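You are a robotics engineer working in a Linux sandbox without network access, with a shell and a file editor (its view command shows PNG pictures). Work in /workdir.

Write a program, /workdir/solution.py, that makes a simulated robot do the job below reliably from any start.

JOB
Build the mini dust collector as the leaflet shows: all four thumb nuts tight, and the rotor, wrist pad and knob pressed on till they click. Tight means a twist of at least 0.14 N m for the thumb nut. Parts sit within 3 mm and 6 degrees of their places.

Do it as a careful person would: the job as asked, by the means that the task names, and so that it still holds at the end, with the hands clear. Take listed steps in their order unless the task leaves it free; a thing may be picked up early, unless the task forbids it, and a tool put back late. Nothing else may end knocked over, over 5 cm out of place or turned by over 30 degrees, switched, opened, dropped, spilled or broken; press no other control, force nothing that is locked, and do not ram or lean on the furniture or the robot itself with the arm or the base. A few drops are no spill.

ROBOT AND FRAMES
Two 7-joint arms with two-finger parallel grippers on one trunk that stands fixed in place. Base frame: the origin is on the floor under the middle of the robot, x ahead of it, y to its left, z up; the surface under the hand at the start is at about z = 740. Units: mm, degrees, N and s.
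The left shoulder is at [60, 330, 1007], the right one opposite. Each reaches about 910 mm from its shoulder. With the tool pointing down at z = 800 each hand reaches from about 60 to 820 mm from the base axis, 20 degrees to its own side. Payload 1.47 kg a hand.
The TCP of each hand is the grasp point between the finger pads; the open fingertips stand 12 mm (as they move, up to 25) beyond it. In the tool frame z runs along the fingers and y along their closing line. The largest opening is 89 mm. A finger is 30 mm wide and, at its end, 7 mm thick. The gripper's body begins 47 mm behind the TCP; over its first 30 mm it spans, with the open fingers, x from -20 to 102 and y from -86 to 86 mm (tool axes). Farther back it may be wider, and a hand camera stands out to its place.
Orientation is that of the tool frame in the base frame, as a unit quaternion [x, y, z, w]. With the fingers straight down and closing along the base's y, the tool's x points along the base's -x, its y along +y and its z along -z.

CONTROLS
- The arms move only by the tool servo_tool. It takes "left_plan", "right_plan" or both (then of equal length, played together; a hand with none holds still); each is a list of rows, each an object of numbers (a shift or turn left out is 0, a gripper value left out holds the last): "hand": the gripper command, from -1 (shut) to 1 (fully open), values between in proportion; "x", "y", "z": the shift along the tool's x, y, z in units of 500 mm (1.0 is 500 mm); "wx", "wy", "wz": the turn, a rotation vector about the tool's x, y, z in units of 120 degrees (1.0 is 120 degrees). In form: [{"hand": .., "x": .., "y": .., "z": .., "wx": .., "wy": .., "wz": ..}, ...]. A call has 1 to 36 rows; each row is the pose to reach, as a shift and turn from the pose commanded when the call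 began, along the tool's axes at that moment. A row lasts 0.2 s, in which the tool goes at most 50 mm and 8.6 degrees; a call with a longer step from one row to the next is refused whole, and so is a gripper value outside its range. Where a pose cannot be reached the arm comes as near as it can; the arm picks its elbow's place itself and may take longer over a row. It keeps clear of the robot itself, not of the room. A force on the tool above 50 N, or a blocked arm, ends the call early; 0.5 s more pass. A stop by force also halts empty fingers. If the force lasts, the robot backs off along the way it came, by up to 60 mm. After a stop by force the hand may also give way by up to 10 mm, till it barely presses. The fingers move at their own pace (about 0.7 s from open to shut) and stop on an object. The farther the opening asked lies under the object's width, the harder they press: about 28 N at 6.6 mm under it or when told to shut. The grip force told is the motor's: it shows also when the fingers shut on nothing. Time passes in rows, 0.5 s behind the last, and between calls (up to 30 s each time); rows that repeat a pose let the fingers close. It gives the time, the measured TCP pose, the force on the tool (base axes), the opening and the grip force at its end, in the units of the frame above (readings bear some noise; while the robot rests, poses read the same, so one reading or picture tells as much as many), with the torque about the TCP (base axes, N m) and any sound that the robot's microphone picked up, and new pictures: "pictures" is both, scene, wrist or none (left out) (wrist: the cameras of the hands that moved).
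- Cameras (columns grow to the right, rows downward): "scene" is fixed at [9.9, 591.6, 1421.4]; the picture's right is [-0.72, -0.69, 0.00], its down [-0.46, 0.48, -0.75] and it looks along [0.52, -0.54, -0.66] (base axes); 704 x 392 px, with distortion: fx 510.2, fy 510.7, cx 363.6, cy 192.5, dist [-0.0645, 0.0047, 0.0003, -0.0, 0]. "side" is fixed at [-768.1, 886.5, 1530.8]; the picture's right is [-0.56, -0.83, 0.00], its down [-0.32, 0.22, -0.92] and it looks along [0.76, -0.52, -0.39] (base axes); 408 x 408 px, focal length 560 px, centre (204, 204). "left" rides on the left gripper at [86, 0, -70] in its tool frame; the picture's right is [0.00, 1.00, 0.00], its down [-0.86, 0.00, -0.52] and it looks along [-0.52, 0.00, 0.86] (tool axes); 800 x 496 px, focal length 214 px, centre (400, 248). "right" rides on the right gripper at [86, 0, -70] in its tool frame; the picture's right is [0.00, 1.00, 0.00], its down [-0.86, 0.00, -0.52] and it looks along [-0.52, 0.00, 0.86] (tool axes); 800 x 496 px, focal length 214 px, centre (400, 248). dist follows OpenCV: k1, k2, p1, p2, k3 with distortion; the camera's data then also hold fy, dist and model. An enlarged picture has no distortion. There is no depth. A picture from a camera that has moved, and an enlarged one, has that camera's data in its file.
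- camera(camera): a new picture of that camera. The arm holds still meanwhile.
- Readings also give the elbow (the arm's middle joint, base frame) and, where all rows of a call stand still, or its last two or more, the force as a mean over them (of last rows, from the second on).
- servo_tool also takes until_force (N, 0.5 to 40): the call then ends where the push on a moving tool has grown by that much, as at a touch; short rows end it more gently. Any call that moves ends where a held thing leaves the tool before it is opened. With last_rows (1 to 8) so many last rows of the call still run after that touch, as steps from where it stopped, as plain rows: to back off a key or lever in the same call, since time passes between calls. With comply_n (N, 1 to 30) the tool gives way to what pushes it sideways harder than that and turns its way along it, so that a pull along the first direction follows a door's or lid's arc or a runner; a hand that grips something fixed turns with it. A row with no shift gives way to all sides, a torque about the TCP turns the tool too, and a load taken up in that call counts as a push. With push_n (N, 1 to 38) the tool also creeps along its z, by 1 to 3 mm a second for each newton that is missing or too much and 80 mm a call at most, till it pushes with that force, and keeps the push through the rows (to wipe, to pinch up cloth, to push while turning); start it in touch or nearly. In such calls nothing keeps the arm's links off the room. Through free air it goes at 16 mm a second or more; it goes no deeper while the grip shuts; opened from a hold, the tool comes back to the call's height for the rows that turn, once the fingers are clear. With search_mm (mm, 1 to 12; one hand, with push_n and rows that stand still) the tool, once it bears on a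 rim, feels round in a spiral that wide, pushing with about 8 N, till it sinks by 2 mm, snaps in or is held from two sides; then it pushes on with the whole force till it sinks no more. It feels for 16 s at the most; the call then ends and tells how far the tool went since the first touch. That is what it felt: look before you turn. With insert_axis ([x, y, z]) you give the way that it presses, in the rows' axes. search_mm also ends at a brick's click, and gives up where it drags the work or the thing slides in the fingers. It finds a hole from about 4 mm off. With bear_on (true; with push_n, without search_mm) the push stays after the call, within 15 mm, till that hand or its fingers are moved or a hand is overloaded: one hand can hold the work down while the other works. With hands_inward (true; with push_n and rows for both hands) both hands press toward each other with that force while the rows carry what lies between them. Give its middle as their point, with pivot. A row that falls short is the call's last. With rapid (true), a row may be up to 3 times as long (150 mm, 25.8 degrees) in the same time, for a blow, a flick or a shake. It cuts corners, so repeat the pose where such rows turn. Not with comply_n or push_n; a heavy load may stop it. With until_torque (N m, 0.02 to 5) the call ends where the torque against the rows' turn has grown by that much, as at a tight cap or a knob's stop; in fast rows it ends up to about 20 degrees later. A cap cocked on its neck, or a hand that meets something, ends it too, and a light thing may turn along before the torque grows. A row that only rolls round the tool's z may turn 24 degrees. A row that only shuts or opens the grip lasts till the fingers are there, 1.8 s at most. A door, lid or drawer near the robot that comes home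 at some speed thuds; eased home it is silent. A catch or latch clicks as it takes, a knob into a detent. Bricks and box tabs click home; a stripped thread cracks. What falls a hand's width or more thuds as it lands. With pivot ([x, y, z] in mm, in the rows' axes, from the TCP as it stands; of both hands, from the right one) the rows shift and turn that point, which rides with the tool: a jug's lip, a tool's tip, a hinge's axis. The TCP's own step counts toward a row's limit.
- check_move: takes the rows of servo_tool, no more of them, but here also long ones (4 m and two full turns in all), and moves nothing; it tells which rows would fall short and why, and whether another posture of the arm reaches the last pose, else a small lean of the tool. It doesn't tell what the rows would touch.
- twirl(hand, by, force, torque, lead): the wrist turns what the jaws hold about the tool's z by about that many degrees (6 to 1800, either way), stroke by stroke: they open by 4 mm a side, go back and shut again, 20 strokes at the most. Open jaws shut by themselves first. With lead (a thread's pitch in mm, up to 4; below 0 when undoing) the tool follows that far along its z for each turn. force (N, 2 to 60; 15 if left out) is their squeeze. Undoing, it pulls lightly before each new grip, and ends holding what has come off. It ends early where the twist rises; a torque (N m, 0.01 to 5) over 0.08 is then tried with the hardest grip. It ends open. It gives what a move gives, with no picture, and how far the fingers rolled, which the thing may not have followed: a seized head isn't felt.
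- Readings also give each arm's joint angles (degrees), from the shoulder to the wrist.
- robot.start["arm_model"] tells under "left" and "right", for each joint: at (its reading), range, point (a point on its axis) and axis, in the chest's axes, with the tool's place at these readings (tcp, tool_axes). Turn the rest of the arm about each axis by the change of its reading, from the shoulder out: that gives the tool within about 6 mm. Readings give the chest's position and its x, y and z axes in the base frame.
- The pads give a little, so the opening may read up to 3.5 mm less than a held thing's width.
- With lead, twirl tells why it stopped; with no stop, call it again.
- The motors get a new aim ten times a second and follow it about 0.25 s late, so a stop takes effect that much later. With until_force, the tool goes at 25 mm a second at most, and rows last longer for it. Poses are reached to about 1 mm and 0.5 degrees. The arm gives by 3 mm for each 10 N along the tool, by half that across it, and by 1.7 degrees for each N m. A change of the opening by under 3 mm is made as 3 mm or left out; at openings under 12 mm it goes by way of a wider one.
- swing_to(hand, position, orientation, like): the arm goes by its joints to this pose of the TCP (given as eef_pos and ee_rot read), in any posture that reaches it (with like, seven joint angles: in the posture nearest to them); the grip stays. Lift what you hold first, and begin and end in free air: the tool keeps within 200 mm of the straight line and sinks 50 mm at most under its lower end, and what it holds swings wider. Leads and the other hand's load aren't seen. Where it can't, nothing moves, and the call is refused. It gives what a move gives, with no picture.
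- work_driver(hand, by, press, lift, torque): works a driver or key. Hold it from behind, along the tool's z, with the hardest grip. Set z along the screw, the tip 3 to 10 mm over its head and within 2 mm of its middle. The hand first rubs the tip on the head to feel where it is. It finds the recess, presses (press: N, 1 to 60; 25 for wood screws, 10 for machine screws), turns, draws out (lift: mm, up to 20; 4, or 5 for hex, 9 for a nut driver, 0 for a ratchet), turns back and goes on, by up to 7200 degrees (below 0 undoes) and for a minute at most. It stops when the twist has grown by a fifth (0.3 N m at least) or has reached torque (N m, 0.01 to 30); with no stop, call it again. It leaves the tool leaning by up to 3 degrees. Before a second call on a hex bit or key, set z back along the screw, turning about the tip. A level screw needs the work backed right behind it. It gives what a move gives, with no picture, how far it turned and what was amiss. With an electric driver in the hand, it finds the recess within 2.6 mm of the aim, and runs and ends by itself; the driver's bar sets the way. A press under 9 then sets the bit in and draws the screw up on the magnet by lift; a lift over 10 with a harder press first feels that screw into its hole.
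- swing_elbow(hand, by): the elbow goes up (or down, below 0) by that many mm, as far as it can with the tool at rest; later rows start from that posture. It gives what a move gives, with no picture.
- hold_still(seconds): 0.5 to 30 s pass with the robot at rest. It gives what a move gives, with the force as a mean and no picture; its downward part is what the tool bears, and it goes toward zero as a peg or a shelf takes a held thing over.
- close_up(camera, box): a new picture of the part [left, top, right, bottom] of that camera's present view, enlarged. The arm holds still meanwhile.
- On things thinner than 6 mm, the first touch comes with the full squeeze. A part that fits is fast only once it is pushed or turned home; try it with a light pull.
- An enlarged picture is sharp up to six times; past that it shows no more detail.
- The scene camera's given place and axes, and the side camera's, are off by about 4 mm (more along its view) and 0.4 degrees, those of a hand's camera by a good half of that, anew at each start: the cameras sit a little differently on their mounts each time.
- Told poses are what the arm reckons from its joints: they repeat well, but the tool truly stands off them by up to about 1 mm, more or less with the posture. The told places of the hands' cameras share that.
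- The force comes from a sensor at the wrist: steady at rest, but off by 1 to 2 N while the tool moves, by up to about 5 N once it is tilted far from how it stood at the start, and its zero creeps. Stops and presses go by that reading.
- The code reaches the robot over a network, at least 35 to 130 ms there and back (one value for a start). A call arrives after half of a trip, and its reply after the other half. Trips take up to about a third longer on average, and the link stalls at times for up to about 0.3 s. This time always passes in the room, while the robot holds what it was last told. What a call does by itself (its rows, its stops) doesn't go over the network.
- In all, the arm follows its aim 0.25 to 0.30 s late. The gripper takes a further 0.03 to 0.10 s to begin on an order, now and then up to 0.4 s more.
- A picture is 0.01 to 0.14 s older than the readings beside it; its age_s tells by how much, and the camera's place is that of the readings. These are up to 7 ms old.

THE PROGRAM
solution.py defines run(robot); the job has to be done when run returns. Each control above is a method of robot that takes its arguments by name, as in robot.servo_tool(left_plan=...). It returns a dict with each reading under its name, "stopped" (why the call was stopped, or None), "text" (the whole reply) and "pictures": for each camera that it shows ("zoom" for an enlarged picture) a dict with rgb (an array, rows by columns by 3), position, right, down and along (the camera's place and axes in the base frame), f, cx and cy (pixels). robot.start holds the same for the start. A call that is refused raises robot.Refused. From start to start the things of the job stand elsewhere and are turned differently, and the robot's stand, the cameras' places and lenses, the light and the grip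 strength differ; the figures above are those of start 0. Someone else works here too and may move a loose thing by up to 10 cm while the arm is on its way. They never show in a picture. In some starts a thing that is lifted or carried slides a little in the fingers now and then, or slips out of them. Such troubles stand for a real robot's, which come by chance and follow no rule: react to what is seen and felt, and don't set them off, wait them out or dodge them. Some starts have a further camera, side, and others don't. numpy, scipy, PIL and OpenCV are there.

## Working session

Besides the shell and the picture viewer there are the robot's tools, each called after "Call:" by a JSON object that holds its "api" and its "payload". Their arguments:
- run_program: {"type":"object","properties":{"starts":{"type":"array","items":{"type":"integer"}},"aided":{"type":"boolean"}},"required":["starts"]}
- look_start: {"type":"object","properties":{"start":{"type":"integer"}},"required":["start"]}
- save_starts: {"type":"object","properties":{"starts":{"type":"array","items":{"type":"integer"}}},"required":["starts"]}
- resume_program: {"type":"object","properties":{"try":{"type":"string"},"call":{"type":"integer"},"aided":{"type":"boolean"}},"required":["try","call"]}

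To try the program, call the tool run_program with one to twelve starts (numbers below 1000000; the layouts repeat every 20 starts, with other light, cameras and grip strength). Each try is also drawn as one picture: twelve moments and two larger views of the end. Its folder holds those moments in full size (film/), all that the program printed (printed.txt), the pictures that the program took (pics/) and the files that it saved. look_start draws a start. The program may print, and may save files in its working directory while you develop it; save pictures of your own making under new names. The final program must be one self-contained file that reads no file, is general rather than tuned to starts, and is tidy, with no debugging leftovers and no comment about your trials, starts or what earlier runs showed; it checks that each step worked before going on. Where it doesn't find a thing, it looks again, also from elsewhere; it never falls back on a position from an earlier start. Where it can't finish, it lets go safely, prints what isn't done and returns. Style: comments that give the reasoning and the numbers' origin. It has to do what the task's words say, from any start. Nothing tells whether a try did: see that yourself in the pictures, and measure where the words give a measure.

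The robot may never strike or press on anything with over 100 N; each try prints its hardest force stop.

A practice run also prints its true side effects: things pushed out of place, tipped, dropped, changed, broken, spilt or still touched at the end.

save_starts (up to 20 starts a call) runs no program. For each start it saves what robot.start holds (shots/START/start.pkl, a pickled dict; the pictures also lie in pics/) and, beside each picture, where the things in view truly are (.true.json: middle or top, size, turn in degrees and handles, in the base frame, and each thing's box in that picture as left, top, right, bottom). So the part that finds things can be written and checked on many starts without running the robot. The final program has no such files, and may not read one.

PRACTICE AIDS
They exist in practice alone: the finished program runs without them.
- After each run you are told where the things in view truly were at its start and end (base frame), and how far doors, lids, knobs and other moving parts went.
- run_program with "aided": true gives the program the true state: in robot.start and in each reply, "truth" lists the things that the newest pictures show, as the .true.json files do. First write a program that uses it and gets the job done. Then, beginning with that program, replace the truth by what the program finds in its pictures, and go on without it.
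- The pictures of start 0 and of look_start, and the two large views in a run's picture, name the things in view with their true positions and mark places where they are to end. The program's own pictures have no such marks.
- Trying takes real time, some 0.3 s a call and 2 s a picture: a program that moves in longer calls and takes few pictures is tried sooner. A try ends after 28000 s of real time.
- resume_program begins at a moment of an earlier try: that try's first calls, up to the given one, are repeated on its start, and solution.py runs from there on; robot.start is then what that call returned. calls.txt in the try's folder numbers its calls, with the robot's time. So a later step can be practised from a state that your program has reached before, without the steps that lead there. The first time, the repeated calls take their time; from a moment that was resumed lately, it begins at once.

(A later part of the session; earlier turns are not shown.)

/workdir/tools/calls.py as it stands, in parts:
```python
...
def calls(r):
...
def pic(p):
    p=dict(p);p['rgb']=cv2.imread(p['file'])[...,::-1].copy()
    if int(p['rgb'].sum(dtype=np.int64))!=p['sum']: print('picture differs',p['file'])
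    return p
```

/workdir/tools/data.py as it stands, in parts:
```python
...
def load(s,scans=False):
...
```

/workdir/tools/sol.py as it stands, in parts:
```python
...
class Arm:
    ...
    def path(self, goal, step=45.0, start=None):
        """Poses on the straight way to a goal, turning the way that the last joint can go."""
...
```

View /workdir/start0/pics/000_scene.png

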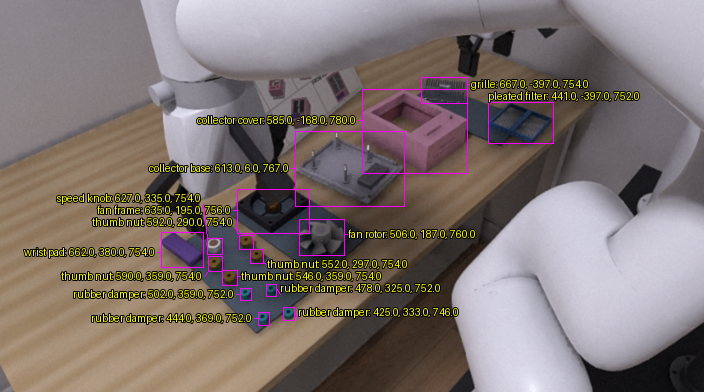

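```bash
cd /workdir && ls runs | tail -20 && cat tools/data.py tools/fake.py tools/calls.py && ls runs/008_*/ | head -30
```

```text
009_start109
009_start112
009_start113
009_start114
009_start116
009_start117
010_start123
010_start137
011_start121
011_start122
011_start124
011_start126
011_start127
011_start128
011_start129
011_start131
011_start132
011_start133
011_start134
011_start139
import sys,pickle,time,os,re,glob
sys.path.insert(0,'/workdir/tools')
from sol import *
from calls import calls,pic,folder
from lay import truth
np.set_printoptions(precision=2,suppress=True,linewidth=200)
NAME={'base':'collector base','cover':'collector cover','frame':'fan frame','grille':'grille','filter':'pleated filter','rotor':'fan rotor','knob':'speed knob','nut':'thumb nut','damper':'rubber damper','pad':'wrist pad'}
KIND={v:k for k,v in NAME.items()}
STARTS=[121,122,123,124,126,127,128,129,131,132,133,134,137,139]
def mounts(s,L):
    f=folder(s)+'/mounts.pkl'; f='/workdir/pics/mounts_'+os.path.basename(folder(s))+'.pkl'
    if not os.path.exists(f):
        M={};V={'left':[],'right':[]};r0=L[0][2]
        for n,kw,r in L:
            if isinstance(r,dict) and 'left_finger_gap' in r: r0=r
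            if n=='close_up' and kw['box']==[260,262,540,436]: V[kw['camera']].append(FingerView(pic(r['pictures']['zoom']),min(WIDEST,r0[kw['camera']+'_finger_gap'])))
        for h in V: M[h]=mount_from_fingers(V[h][-3:])[0]
        pickle.dump(M,open(f,'wb'))
    return pickle.load(open(f,'rb'))
def view(L,M,i):
    n,kw,r=L[i];h=kw['camera'];g=next(L[j][2][h+'_finger_gap'] for j in range(i,-1,-1) if isinstance(L[j][2],dict) and h+'_finger_gap' in L[j][2])
    return View(pic(list(r['pictures'].values())[0]),M[h],min(g,WIDEST))
def load(s,scans=False):
    L=calls(s);M=mounts(s,L);S=[view(L,M,i) for i,c in enumerate(L) if c[0]=='camera'][:6]
    T=[dict(t,kind=KIND[t['name']]) for t in L[0][2].get('truth') or truth(int(str(s).split('_')[-1])%20) if t['name'] in KIND]
    if not scans: return S,T
    C={};ls=open(folder(s)+'/log.txt').read().split('\n')
    for a,b in zip(ls,ls[1:]):
        if a.startswith('SCAN'): w=a.split();C.setdefault(tuple(round(float(x)) for x in w[2:5]),[]).append(int(b.split()[0][1:]))
    for t in T: t['views']=(lambda I:lambda:[view(L,M,i) for i in I])(C[tuple(round(x) for x in t['centre'])])
    return S,T
def overlay(v,things,g=.8,k=1):
    im=(255*(v.rgb[...,::-1]/255.)**g).astype(np.uint8);im=cv2.resize(im,None,fx=k,fy=k,interpolation=cv2.INTER_CUBIC)
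    for shape,pose in things:
      p,n=v.edges(shape,pose);uv=v.project(p)
      if len(p):
        for a,e in zip(uv,v.nearest_edges(uv,n,3)): cv2.circle(im,tuple(int(x) for x in np.round(((a+.5)*k-.5)*8)),7,(0,255,0) if abs(e)<1.5 else (0,0,255),-1,cv2.LINE_AA,3)
    return im
def crop(v,things,c,r,size=250):
    uv=v.project(np.array(c,float));h=r*v.scale(c);k=size/2/h;im=overlay(v,things,k=k)
    return cv2.getRectSubPix(im,(size,size),tuple(float(x) for x in (uv+.5)*k-.5))
def tile(ims,cols,out='/workdir/pics/a.png'):
    ims=list(ims)
    while len(ims)%cols: ims.append(ims[0]*0)
    cv2.imwrite(out,np.vstack([np.hstack(ims[i:i+cols]) for i in range(0,len(ims),cols)]))
def saved_scene(s):
    th,m,b=pickle.load(open(f'/workdir/pics/scene{s}.pkl','rb'));sc=Scene();sc.things=[Thing(*t) for t in th];sc.mats,sc.bare=(np.unpackbits(x).reshape(MAP_SIZE) for x in(m,b));return sc
"""kinematic stand-in for the robot: checks rows, no physics"""
import sys,pickle,numpy as np,os,time
sys.path.insert(0,'/workdir/tools')
from lay import truth
from scipy.spatial.transform import Rotation as R
class Fake:
    class Refused(Exception): pass
    def __init__(s,n):
        s.start=pickle.load(open(f'/workdir/shots/{n}/start.pkl','rb'));s.start['truth']=truth(n);s.r={k:v for k,v in s.start.items() if k!='pictures'};s.r['pictures']={}
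    def servo_tool(s,**kw):
        h='left' if 'left_plan' in kw else 'right';rows=kw[h+'_plan'];assert len(rows)<=36
        p0=np.array(s.r[h+'_eef_pos']);R0=R.from_quat(s.r[h+'_ee_rot']);p,Q=p0,R0;q=list(s.r[h+'_joint angles']);sg=1 if h=='left' else -1
        for w in rows:
            p1=p0+R0.apply([w[k]*500 for k in'xyz']);Q1=R0*R.from_rotvec([w['w'+k]*120 for k in'xyz'],degrees=True);d=(Q.inv()*Q1).as_rotvec(degrees=True)
            if np.linalg.norm(p1-p)>50 or np.linalg.norm(d)>(24 if np.linalg.norm(p1-p)+np.linalg.norm(d[:2])<1e-3 else 8.6): raise s.Refused(f'step {p1-p} {d}')
            p,Q=p1,Q1
            if 'hand' in w: s.r[h+'_finger_gap']=(w['hand']+1)*44.4
            o=Q.inv().apply((p-[60,330*sg,0])*[1,1,0]);a=sg*np.degrees(np.arctan2(o[1],o[0]));q[6]+=(a-q[6]+180)%360-180
            if abs(q[6])>178 and not getattr(s,'w',0): s.w=1;print('q7',q[6],h,s.r['time_s'],p)
        s.r=dict(s.r);s.r.update({h+'_eef_pos':list(p.round(2)),h+'_ee_rot':list(Q.as_quat()),h+'_joint angles':q,'time_s':round(s.r['time_s']+.6+.2*len(rows),1)});return s.r
    def camera(s,camera): return {'pictures':{camera:s.start['pictures'][camera]}}
    def close_up(s,camera,box): return {'pictures':{'zoom':s.start['pictures'][camera]}}
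    def swing_to(s,**k): return s.r
if __name__=='__main__':
    os.chdir('/tmp');g={};exec(open('/workdir/solution.py').read(),g);g['mount_from_fingers']=lambda v:(g['TOLD_MOUNT'],1)
    for n in sys.argv[1:]:
        t=time.time();f=Fake(int(n));g['run'](f);print(n,f.r['time_s'],round(time.time()-t,1))
import pickle,glob,cv2,numpy as np,os,re
def folder(r):
    r=str(r); g=[r] if os.path.isdir(r) else sorted(glob.glob(f'/workdir/runs/*_start{r}')) if '_' not in r else glob.glob(f'/workdir/runs/*{r.split("_")[0]}_start{r.split("_")[1]}'); return g[-1]
def calls(r):
    d=folder(r);f=open(d+'/calls.pkl','rb');L=[]
    try:
        while 1: L.append(pickle.load(f))
    except (EOFError,pickle.UnpicklingError): pass
    fs=sorted(glob.glob(d+'/pics/*.png'),key=lambda p:int(os.path.basename(p).split('_')[0]))
    q={}
    for p in fs: q.setdefault(os.path.basename(p)[:-4].split('_')[1],[]).append(p)
    for n,kw,r in L:
        if isinstance(r,dict):
            for c,p in r['pictures'].items(): p['file']=q[c].pop(0) if q.get(c) else None
    return L
def pic(p):
    p=dict(p);p['rgb']=cv2.imread(p['file'])[...,::-1].copy()
    if int(p['rgb'].sum(dtype=np.int64))!=p['sum']: print('picture differs',p['file'])
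    return p
runs/008_start35/:
calls.pkl
calls.txt
film
film.png
log.txt
pics
printed.txt
solution.py

runs/008_start55/:
calls.pkl
calls.txt
film
film.png
log.txt
pics
printed.txt
solution.py
```

```bash
cd /workdir && grep -n -A26 "nut foot" runs/008_start35/log.txt | cut -c1-230 | sed -n '1,12p'; echo ...; grep -n "until_torque.*STOP" -A16 runs/008_start35/log.txt | cut -c1-210 | sed -n '1,18p'; echo; grep -n "HELD rotor" -A24 runs/008_start35/log.txt | cut -c1-200
```

```text
171:nut foot [-41.54 -19.93  48.47]
172-#145 249.9s l twirl by=1800 lead=1 torque=0.2 p [527.1, -90.3, 817.2] y-37.3 t0.4 q-157 F [-0.1, 0.0, 0.4] T [0.0, -0.02, 0.0] gap 32.5 0.1 fingers rolled: 1030.0 strokes: 7
173-#146 close_up left [361, 247, 444, 330]
174-CHECK nut [-41.17 -19.27  45.68] 0.98
175-#147 318.7s l twirl by=1800 lead=1 torque=0.2 p [527.3, -90.1, 814.0] y-37.9 t0.7 q-157 F [0.2, -0.3, 0.0] T [0.06, 0.03, 0.0] gap 32.5 0.0 fingers rolled: 1080.0 strokes: 7
176-#148 close_up left [360, 252, 443, 334]
177-CHECK nut [-41.43 -19.07  42.5 ] 0.91
178-#149 320.0s l n3 p [526.9, -89.5, 860.9] y-37.9 t0.5 q-158 F [0.1, -0.1, 0.0] T [0.02, 0.01, -0.01] gap 32.5 0.2
179-#150 322.2s l n11 g89 p [593.6, -145.2, 873.6] y21.2 t0.2 q-112 F [0.0, -0.3, 0.2] T [0.05, 0.0, 0.0] gap 88.7 0.1 left hand out of reach, approached as far as the arm can: row 8 (row 8: the arm is stretched; short by 6.0 mm a
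180-#151 close_up left [295, 41, 583, 329]
181-#152 324.1s l n4 p [527.7, -56.4, 878.4] y40.1 t0.3 q-88 F [0.1, -0.4, 0.2] T [0.07, 0.0, 0.0] gap 88.7 0.0
182-#153 close_up left [173, 45, 463, 334]
...
259:#222 444.0s l n10 until_torque=0.07 p [607.8, -86.5, 813.1] y-104.9 t0.1 q112 F [0.7, -0.1, 0.4] T [-0.07, 0.02, 0.01] gap 21.3 27.3 STOP row 2 (left hand): the torque grew by the amount asked
260-#223 445.6s l hold_still seconds=1 p [607.8, -86.5, 813.1] y-105.0 t0.2 q112 F [0.6, -1.5, 0.3] T [0.04, -0.03, 0.0] gap 21.3 27.8
261-#224 446.9s l n2 g32 p [607.8, -86.5, 813.0] y-105.0 t0.2 q112 F [0.1, 0.1, 0.1] T [-0.01, 0.02, 0.0] gap 31.5 0.1
262-#225 448.4s l hold_still seconds=1 p [607.8, -86.6, 813.1] y-105.0 t0.2 q112 F [0.0, -0.2, 0.3] T [0.04, 0.01, 0.01] gap 31.5 0.1
263-#226 close_up left [361, 250, 444, 332]
264-CHECK nut [-41.36  63.08  43.9 ] 0.79
265-#227 449.6s l n2 p [608.9, -85.2, 813.1] y-97.1 t0.2 q119 F [-0.2, 0.0, 0.2] T [0.01, -0.03, 0.0] gap 31.5 0.0
266-#228 451.0s l n2 g0 p [608.6, -85.2, 813.1] y-97.2 t0.3 q119 F [-1.2, 0.0, 0.3] T [0.04, 0.06, 0.0] gap 21.7 27.8
267-#229 452.6s l hold_still seconds=1 p [608.6, -85.2, 813.1] y-97.2 t0.3 q119 F [-1.3, 0.2, 0.4] T [0.0, 0.05, -0.01] gap 21.7 27.7
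268-#230 454.4s l n6 p [608.7, -85.2, 813.1] y-106.1 t0.4 q110 F [0.8, -0.6, 0.0] T [0.04, 0.08, 0.03] gap 21.7 28.1
269-#231 456.2s l n6 p [608.8, -84.9, 813.0] y-114.9 t0.0 q102 F [0.7, -0.5, 0.3] T [-0.05, -0.12, 0.03] gap 21.7 28.0
270-#232 458.0s l n6 p [608.9, -85.0, 813.0] y-123.9 t0.0 q94 F [-0.1, 0.3, 0.5] T [-0.09, -0.11, 0.1] gap 21.3 27.8
271-#233 459.8s l n6 p [609.3, -84.8, 813.0] y-132.7 t0.1 q86 F [0.9, -0.4, 0.2] T [-0.13, -0.14, 0.17] gap 21.7 28.1
272-#234 461.6s l n6 p [609.1, -85.2, 813.0] y-142.1 t0.3 q77 F [0.3, -0.4, 0.3] T [0.09, 0.08, 0.15] gap 22.0 28.0
273-#235 463.4s l n6 p [609.3, -85.2, 813.0] y-150.7 t0.2 q69 F [1.1, -0.8, 0.6] T [-0.04, -0.14, 0.03] gap 22.0 28.2
274-#236 465.2s l n6 p [609.2, -85.4, 813.0] y-160.0 t0.1 q60 F [-0.6, 0.3, 0.7] T [0.05, 0.07, 0.13] gap 21.3 27.9
275-#237 467.1s l n6 p [609.1, -85.2, 813.0] y-168.6 t0.3 q52 F [1.6, -1.6, 0.4] T [-0.01, -0.01, 0.18] gap 21.7 27.7
--

541:HELD rotor [-0.08  0.13 40.79] change [-0.29  0.27  0.02] [-0.15 -0.63  0.01] 0.91
542-#482 871.7s l n6 p [568.7, -135.9, 860.0] y90.0 t0.1 q-42 F [0.1, -0.1, 0.5] T [0.02, 0.02, -0.01] gap 34.0 27.8
543-#483 872.8s l n2 p [569.0, -136.3, 829.2] y90.0 t0.1 q-42 F [0.2, -0.2, 0.6] T [0.04, 0.02, -0.01] gap 34.0 28.0
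544-#484 874.0s l n3 p [569.5, -135.1, 829.4] y90.5 t0.1 q-41 F [0.1, -0.2, 0.2] T [0.04, 0.02, 0.0] gap 34.0 28.1
545-#485 875.3s l n3 p [569.0, -135.8, 829.3] y90.5 t0.1 q-41 F [-0.1, -0.3, 0.3] T [0.04, -0.01, -0.01] gap 34.0 28.2
546-settled [-0.11 -0.07  0.23]
547-#486 878.0s l n26 until_force=3 p [569.1, -136.2, 822.6] y90.5 t0.2 q-41 F [-0.2, 0.3, 0.8] T [0.0, 0.01, -0.01] gap 34.0 27.4 STOP row 11 (left hand): touch
548-foot [ 0.35 21.99 41.53]
549-#487 880.2s l n26 until_force=8 p [568.6, -136.0, 822.6] y90.5 t0.2 q-41 F [-0.2, 0.4, 1.6] T [-0.01, 0.06, -0.02] gap 34.0 28.0 STOP row 8 (left hand): touch
550-foot [ 0.15 21.49 41.53]
551-#488 882.3s l n26 until_force=8 p [568.8, -136.3, 822.6] y90.5 t0.1 q-41 F [0.3, 0.0, 0.9] T [-0.03, 0.02, 0.01] gap 34.0 28.0 STOP row 8 (left hand): touch
552-foot [ 0.51 21.74 41.53]
553-#489 884.6s l n26 until_force=8 p [569.0, -136.4, 822.5] y90.4 t0.0 q-41 F [0.1, -0.1, 1.2] T [-0.01, 0.02, 0.0] gap 34.0 28.0 STOP row 9 (left hand): touch
554-foot [ 0.67 21.88 41.43]
555-#490 886.7s l n26 until_force=8 p [568.8, -136.2, 822.5] y90.4 t0.0 q-41 F [0.0, -0.1, 0.9] T [0.03, 0.04, -0.01] gap 34.0 28.2 STOP row 8 (left hand): touch
556-foot [ 0.46 21.69 41.43]
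557-#491 889.3s l n10 push_n=20 p [570.4, -137.1, 821.0] y90.4 t0.5 q-42 F [-3.1, 3.9, 19.5] T [0.17, 0.61, -0.06] gap 34.0 27.6
558-foot [ 1.66 23.11 39.93]
559-#492 892.0s l n10 push_n=30 p [570.6, -137.1, 820.8] y90.3 t0.5 q-42 F [-7.2, 7.4, 28.2] T [0.28, 0.69, 0.07] gap 34.4 28.3
560-foot [ 1.72 23.36 39.73]
561-#493 894.6s l n10 push_n=38 p [570.8, -137.0, 820.6] y90.3 t0.7 q-42 F [-11.9, 12.9, 38.8] T [0.37, 1.1, -0.12] gap 34.4 28.0
562-foot [ 1.74 23.56 39.53]
563-#494 896.7s l n2 g46 p [572.0, -137.3, 820.6] y90.2 t0.7 q-42 F [0.0, -0.2, 0.5] T [0.04, 0.0, 0.0] gap 45.6 0.1
564-#495 897.7s l n2 p [568.8, -136.0, 821.7] y90.3 t0.3 q-42 F [0.3, 0.0, 0.5] T [0.02, 0.05, -0.01] gap 45.6 0.2
565-#496 close_up left [312, 182, 491, 361]
```

```bash
cd /workdir && cat tools/lay.py | head -30; python3 -c "
import json
d=json.load(open('start0/pics/000_scene.true.json')) if __import__('os').path.exists('start0/pics/000_scene.true.json') else None
print(str(d)[:1500])"; ls shots/0 shots/0/pics; python3 -c "
import json
d=json.load(open([f for f in __import__('glob').glob('shots/0/pics/*scene*.true.json')][0])); print(str(d)[:1200])"
```

```text
import pickle,json,glob,cv2,numpy as np,sys
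def truth(s):
    th={}
    for f in glob.glob(f'/workdir/shots/{s}/pics/*.true.json'):
        for t in json.load(open(f))['things']: th[(t['name'],tuple(t['centre']))]=t
    return list(th.values())
if __name__=='__main__':
  cells=[]
  for s in range(20):
    d=pickle.load(open(f'/workdir/shots/{s}/start.pkl','rb'));k=2.6
    X,Y=np.meshgrid(np.arange(1000,200,-k),np.arange(560,-700,-k),indexing='ij');P=np.stack([X,Y,X*0+743],-1)
    im=None
    for c in('scene',):
        p=d['pictures'][c];C=np.array([p['right'],p['down'],p['along']]);q=(P-p['position'])@C.T;u=q[...,:2]/q[...,2:];r2=(u**2).sum(-1,keepdims=True);D=p.get('dist',[0,0])
        u=u*(1+D[0]*r2+D[1]*r2**2)*p['f']+[p['cx'],p['cy']];im=cv2.remap(np.asarray(p['rgb'])[...,::-1].copy(),u.astype('f'),None,cv2.INTER_LINEAR)
    px=lambda x,y:(int((560-y)/k),int((1000-x)/k))
    for y in(330,-330): cv2.circle(im,px(60,y),int(695/k),(0,255,0) if y>0 else (0,0,255),1)
    T=truth(s)
    for t in T: cv2.circle(im,px(*t['centre'][:2]),2,(0,255,255),-1)
    b=[t for t in T if t['name']=='collector base'][0];a=np.radians(b['yaw']);R=np.array([[np.cos(a),-np.sin(a)],[np.sin(a),np.cos(a)]])
    S=np.array([[x,y] for x in(-41,41) for y in(-19,63)])@R.T+b['centre'][:2]
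    o=[]
    for y in(330,-330):
        dd=[np.linalg.norm(S-R[:,1]*m-[60,y],axis=1).max() for m in range(400)];o+=[int(dd[0]),next((m for m in range(400) if dd[m]<690),None)]
    far={n:int(max(np.hypot(t['centre'][0]-60,t['centre'][1]-y) for t in T if n in t['name'])) for n,y in(('nut',330),('knob',330),('pad',330),('frame',330),('grille',-330),('cover',-330)) if any(n in t['name'] for t in T)}
    print(s,b['centre'][:2],b['yaw'],'L',o[:2],'R',o[2:],far)
    cv2.putText(im,str(s),(5,20),0,.7,(0,255,255),2);cells.append(im)
  cv2.imwrite('/workdir/pics/a.png',np.vstack([np.hstack(cells[i:i+4]) for i in range(0,20,4)]))
None
shots/0:
pics
start.pkl

shots/0/pics:
000_left.json
000_left.png
000_left.true.json
000_right.json
000_right.png
000_right.true.json
000_scene.json
000_scene.png
000_scene.true.json
000_side.json
000_side.png
000_side.true.json
{'time_s': 0.0, 'things': [{'name': 'collector base', 'centre': [613.0, 6.0, 767.0], 'size': [140.0, 185.0, 54.0], 'yaw': -80.0, 'tilt': 0, 'foot_top_z': [740.0, 794.0], 'box': [295, 131, 404, 206]}, {'name': 'rubber damper', 'centre': [444.0, 369.0, 752.0], 'size': [16.0, 16.0, 12.0], 'yaw': 126.0, 'tilt': 0, 'foot_top_z': [746.0, 758.0], 'box': [258, 312, 269, 325]}, {'name': 'rubber damper', 'centre': [478.0, 325.0, 752.0], 'size': [16.0, 16.0, 12.0], 'yaw': 125.0, 'tilt': 0, 'foot_top_z': [746.0, 758.0], 'box': [266, 284, 276, 296]}, {'name': 'rubber damper', 'centre': [502.0, 359.0, 752.0], 'size': [16.0, 16.0, 12.0], 'yaw': -90.0, 'tilt': 0, 'foot_top_z': [746.0, 758.0], 'box': [240, 288, 251, 300]}, {'name': 'rubber damper', 'centre': [425.0, 333.0, 746.0], 'size': [16.0, 16.0, 12.0], 'yaw': 169.0, 'tilt': 0, 'foot_top_z': [740.0, 752.0], 'box': [283, 307, 294, 320]}, {'name': 'fan frame', 'centre': [635.0, 195.0, 756.0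], 'size': [98.0, 98.0, 20.0], 'yaw': -87.0, 'tilt': 0, 'foot_top_z': [746.0, 766.0], 'box': [237, 189, 309, 233]}, {'name': 'collector cover', 'centre': [585.0, -168.0, 780.0], 'size': [140.0, 185.0, 80.0], 'yaw': -90.0, 'tilt': 0, 'foot_top_z': [740.0, 820.0
```

```bash
cd /workdir && grep -E "FIT base|n6 (push_n=10 )?p .* gap 2[12]" runs/008_start35/log.txt | sed -E 's/^#[0-9]+ [0-9.]+s l n6//; s/ t[0-9.]+ q[-0-9]+//' | cut -c1-150 | sed -n '1,60p'
```

```text
FIT base [ 548.74 -130.12  740.83] vs truth [-0.26 -0.12  0.83] -86.61 0.38 0.39 0.78
FIT base [ 547.68 -129.76  740.45] vs truth [-1.06  0.36 -0.38] -86.57 0.63 0.29 0.47
 p [608.7, -85.2, 813.1] y-106.1 F [0.8, -0.6, 0.0] T [0.04, 0.08, 0.03] gap 21.7 28.1
 p [608.8, -84.9, 813.0] y-114.9 F [0.7, -0.5, 0.3] T [-0.05, -0.12, 0.03] gap 21.7 28.0
 p [608.9, -85.0, 813.0] y-123.9 F [-0.1, 0.3, 0.5] T [-0.09, -0.11, 0.1] gap 21.3 27.8
 p [609.3, -84.8, 813.0] y-132.7 F [0.9, -0.4, 0.2] T [-0.13, -0.14, 0.17] gap 21.7 28.1
 p [609.1, -85.2, 813.0] y-142.1 F [0.3, -0.4, 0.3] T [0.09, 0.08, 0.15] gap 22.0 28.0
 p [609.3, -85.2, 813.0] y-150.7 F [1.1, -0.8, 0.6] T [-0.04, -0.14, 0.03] gap 22.0 28.2
 p [609.2, -85.4, 813.0] y-160.0 F [-0.6, 0.3, 0.7] T [0.05, 0.07, 0.13] gap 21.3 27.9
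 p [609.1, -85.2, 813.0] y-168.6 F [1.6, -1.6, 0.4] T [-0.01, -0.01, 0.18] gap 21.7 27.7
 p [608.9, -85.2, 813.0] y-178.1 F [2.4, -2.1, 0.7] T [-0.07, -0.05, 0.1] gap 22.0 28.1
 p [608.7, -85.2, 813.0] y173.2 F [1.0, -1.5, 0.2] T [0.12, 0.0, 0.01] gap 21.7 27.7
FIT base [ 547.06 -129.97  739.91] vs truth [-0.62 -0.2  -0.54] -86.32 0.18 0.28 0.45
 push_n=10 p [530.7, -173.9, 813.8] y-115.8 F [-2.3, 2.8, 9.3] T [0.18, 0.15, 0.04] gap 21.3 27.6
 push_n=10 p [530.3, -174.6, 813.5] y-125.0 F [-4.0, 4.2, 9.8] T [0.22, 0.17, 0.13] gap 21.7 27.6
 push_n=10 p [530.2, -174.6, 813.1] y-133.7 F [-2.8, 2.1, 8.8] T [0.11, 0.09, 0.21] gap 21.7 28.1
 push_n=10 p [530.1, -174.7, 812.1] y-142.7 F [-5.4, 4.1, 9.8] T [0.15, 0.02, 0.11] gap 22.0 27.5
 push_n=10 p [530.0, -174.3, 811.1] y-152.1 F [-5.4, 3.8, 10.5] T [0.14, 0.04, 0.03] gap 21.7 28.2
 push_n=10 p [530.4, -174.2, 810.1] y-160.8 F [-4.5, 3.6, 9.9] T [0.15, 0.15, 0.17] gap 21.3 28.0
 push_n=10 p [530.7, -174.1, 809.4] y-169.7 F [-4.6, 4.7, 10.4] T [0.1, 0.08, 0.19] gap 21.7 27.7
 push_n=10 p [530.5, -174.1, 809.2] y-179.0 F [-2.5, 3.2, 9.6] T [0.17, 0.14, 0.1] gap 22.0 27.9
 push_n=10 p [530.2, -174.1, 809.2] y172.0 F [-3.8, 3.8, 9.4] T [0.19, 0.14, 0.07] gap 21.7 27.9
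 push_n=10 p [530.3, -174.0, 809.2] y163.1 F [-3.3, 3.5, 9.7] T [0.08, 0.1, 0.12] gap 21.3 28.3
FIT base [ 547.1  -131.31  739.83] vs truth [ 0.04 -1.35 -0.08] -86.6 0.81 0.29 0.43
FIT base [ 546.98 -135.78  740.28] vs truth [-0.12 -4.47  0.45] -89.68 0.53 0.23 0.31
```

```bash
cd /workdir && grep -E " g13 |cal |heard|^foot|CHECK (filter|grille|knob|pad|damper|frame)|HELD" runs/008_start35/log.txt | sed -E 's/ p \[.*gap/ gap/' | cut -c1-140 | grep -v "^foot" | head -40; grep -h "^cal" runs/01[01]_*/log.txt | awk '{printf "%.2f ", $2}'; python3 - <<'E'
import sys; sys.path.insert(0,'/workdir/tools')
from calls import *
L=calls('008_35')
print()
print([(r['heard']) for n,k,r in L if isinstance(r,dict) and 'heard' in r])
for n,k,r in L[:60]:
    if n=='close_up': p=pic(r['pictures']['zoom']); print(k['box'],p['rgb'].shape,p['f'],end=' | ')
E
grep -A12 "HELD cover" runs/008_start35/log.txt | grep -E "foot|settled"; grep -A9 -E "HELD (filter|grille)" runs/008_start35/log.txt | grep -E "foot"; free -m
```

```text
cal 1.0
cal 0.9714285714285714
#28 32.8s l n2 g13 gap 14.1 2.9
HELD damper [ 0.39  0.04 26.99] change [ 0.47 -0.32  0.47] [ 0.22  0.23 -0.  ] 0.92
CHECK damper [-41.31 -19.45  11.51] 0.85
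#48 60.9s l n2 g13 gap 14.8 4.5
HELD damper [-0.27 -0.13 26.7 ] change [-0.25  0.88  0.31] [ 0.04  0.29 -0.01] 0.78
CHECK damper [-41.17  63.65  10.58] 0.9
#71 92.6s l n2 g13 gap 14.8 4.5
HELD damper [-0.72  0.35 26.73] change [-0.01  0.25  0.23] [-0.43 -0.48 -0.02] 0.85
CHECK damper [ 41.28 -19.72  11.33] 0.91
#94 124.4s l n2 g13 gap 15.2 4.2
HELD damper [-0.16 -0.3  26.42] change [-0.16  0.37  0.17] [-0.63  0.09  0.03] 0.92
CHECK damper [41.25 63.31  6.91] 0.16
HELD frame [ 0.31  0.08 29.88] change [-0.04 -0.9  -0.16] [0.11 0.07 0.03] 1.0
CHECK frame [-0.1  22.21 23.23] 0.79
HELD nut [-1.22  0.07 29.5 ] change [-0.97 -0.53  0.67] [-0.1  -0.03  0.  ] 0.95
HELD nut [-1.21  0.01 30.38] change [-0.8  -0.28  0.5 ] [-0.26  0.06 -0.06] 0.98
HELD nut [-1.24  0.05 30.31] change [-0.81  0.36  0.68] [-0.12  0.03 -0.03] 0.97
HELD nut [-1.65  0.13 30.91] change [-1.34 -0.74  0.94] [ 0.21 -0.08 -0.13] 0.95
HELD rotor [-0.08  0.13 40.79] change [-0.29  0.27  0.02] [-0.15 -0.63  0.01] 0.91
HELD cover [-0.19 63.73 78.21] change [-0.75  0.28 -0.33] [0.19 0.18 0.03] 1.0
HELD filter [ 0.42  0.13 29.46] change [ 0.5  -0.22  0.22] [0.16 0.23 0.02] 0.99
CHECK filter [-0.17 21.95 60.15] 0.75
HELD grille [ 0.8   0.44 30.39] change [ 0.35 -0.59  0.32] [ 0.16 -0.63  0.08] 0.8
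CHECK grille [ 0.33 22.13 71.94] 0.65
HELD knob [ 0.82 -0.01 26.51] change [ 0.86 -0.18 -0.44] [0.09 0.73 0.  ] 0.77
#586 1047.6s l n10 push_n=30 gap 23.6 28.1 heard: snap
CHECK knob [ 48.09 -63.64  69.68] 0.87
HELD pad [-1.11  0.01 27.46] change [-1.17 -0.42  0.33] [ 0.13 -0.09 -0.3 ] 1.0
#615 1091.0s l n10 push_n=20 gap 29.6 27.6 heard: snap
CHECK pad [-17.93 -63.91  69.45] 1.0
0.99 0.98 0.99 0.98 0.99 0.97 1.00 0.99 0.99 0.99 1.00 0.99 0.98 0.99 0.98 0.98 0.98 0.98 0.98 0.99 0.99 1.00 0.98 0.97 0.99 1.00 0.99 0.98 
['snap', 'snap']
[260, 262, 540, 436] (496, 800, 3) 609.1 | [260, 262, 540, 436] (496, 800, 3) 609.1 | [260, 262, 540, 436] (496, 800, 3) 609.1 | [260, 262, 540, 436] (496, 800, 3) 609.1 | [260, 262, 540, 436] (496, 800, 3) 609.1 | [260, 262, 540, 436] (496, 800, 3) 609.1 | [310, 46, 591, 327] (496, 800, 3) 377.2 | [174, 46, 462, 335] (496, 800, 3) 366.7 | [427, 159, 521, 254] (496, 800, 3) 1115.6 | [281, 161, 375, 255] (496, 800, 3) 1127.5 | [362, 250, 444, 333] (496, 800, 3) 1276.9 | [360, 203, 442, 286] (496, 800, 3) 1276.9 | [426, 159, 521, 254] (496, 800, 3) 1115.6 | [280, 159, 375, 254] (496, 800, 3) 1115.6 | [359, 250, 442, 333] (496, 800, 3) 1276.9 | settled [ 0.75 -0.06  0.41]
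foot [-0.06  0.45  9.41]
foot [ 0.02 22.31 59.57]
foot [-0.23 21.51 72.05]
               total        used        free      shared  buff/cache   available
Mem:            3984         380        3602          13         225        3603
Swap:              0           0           0
```

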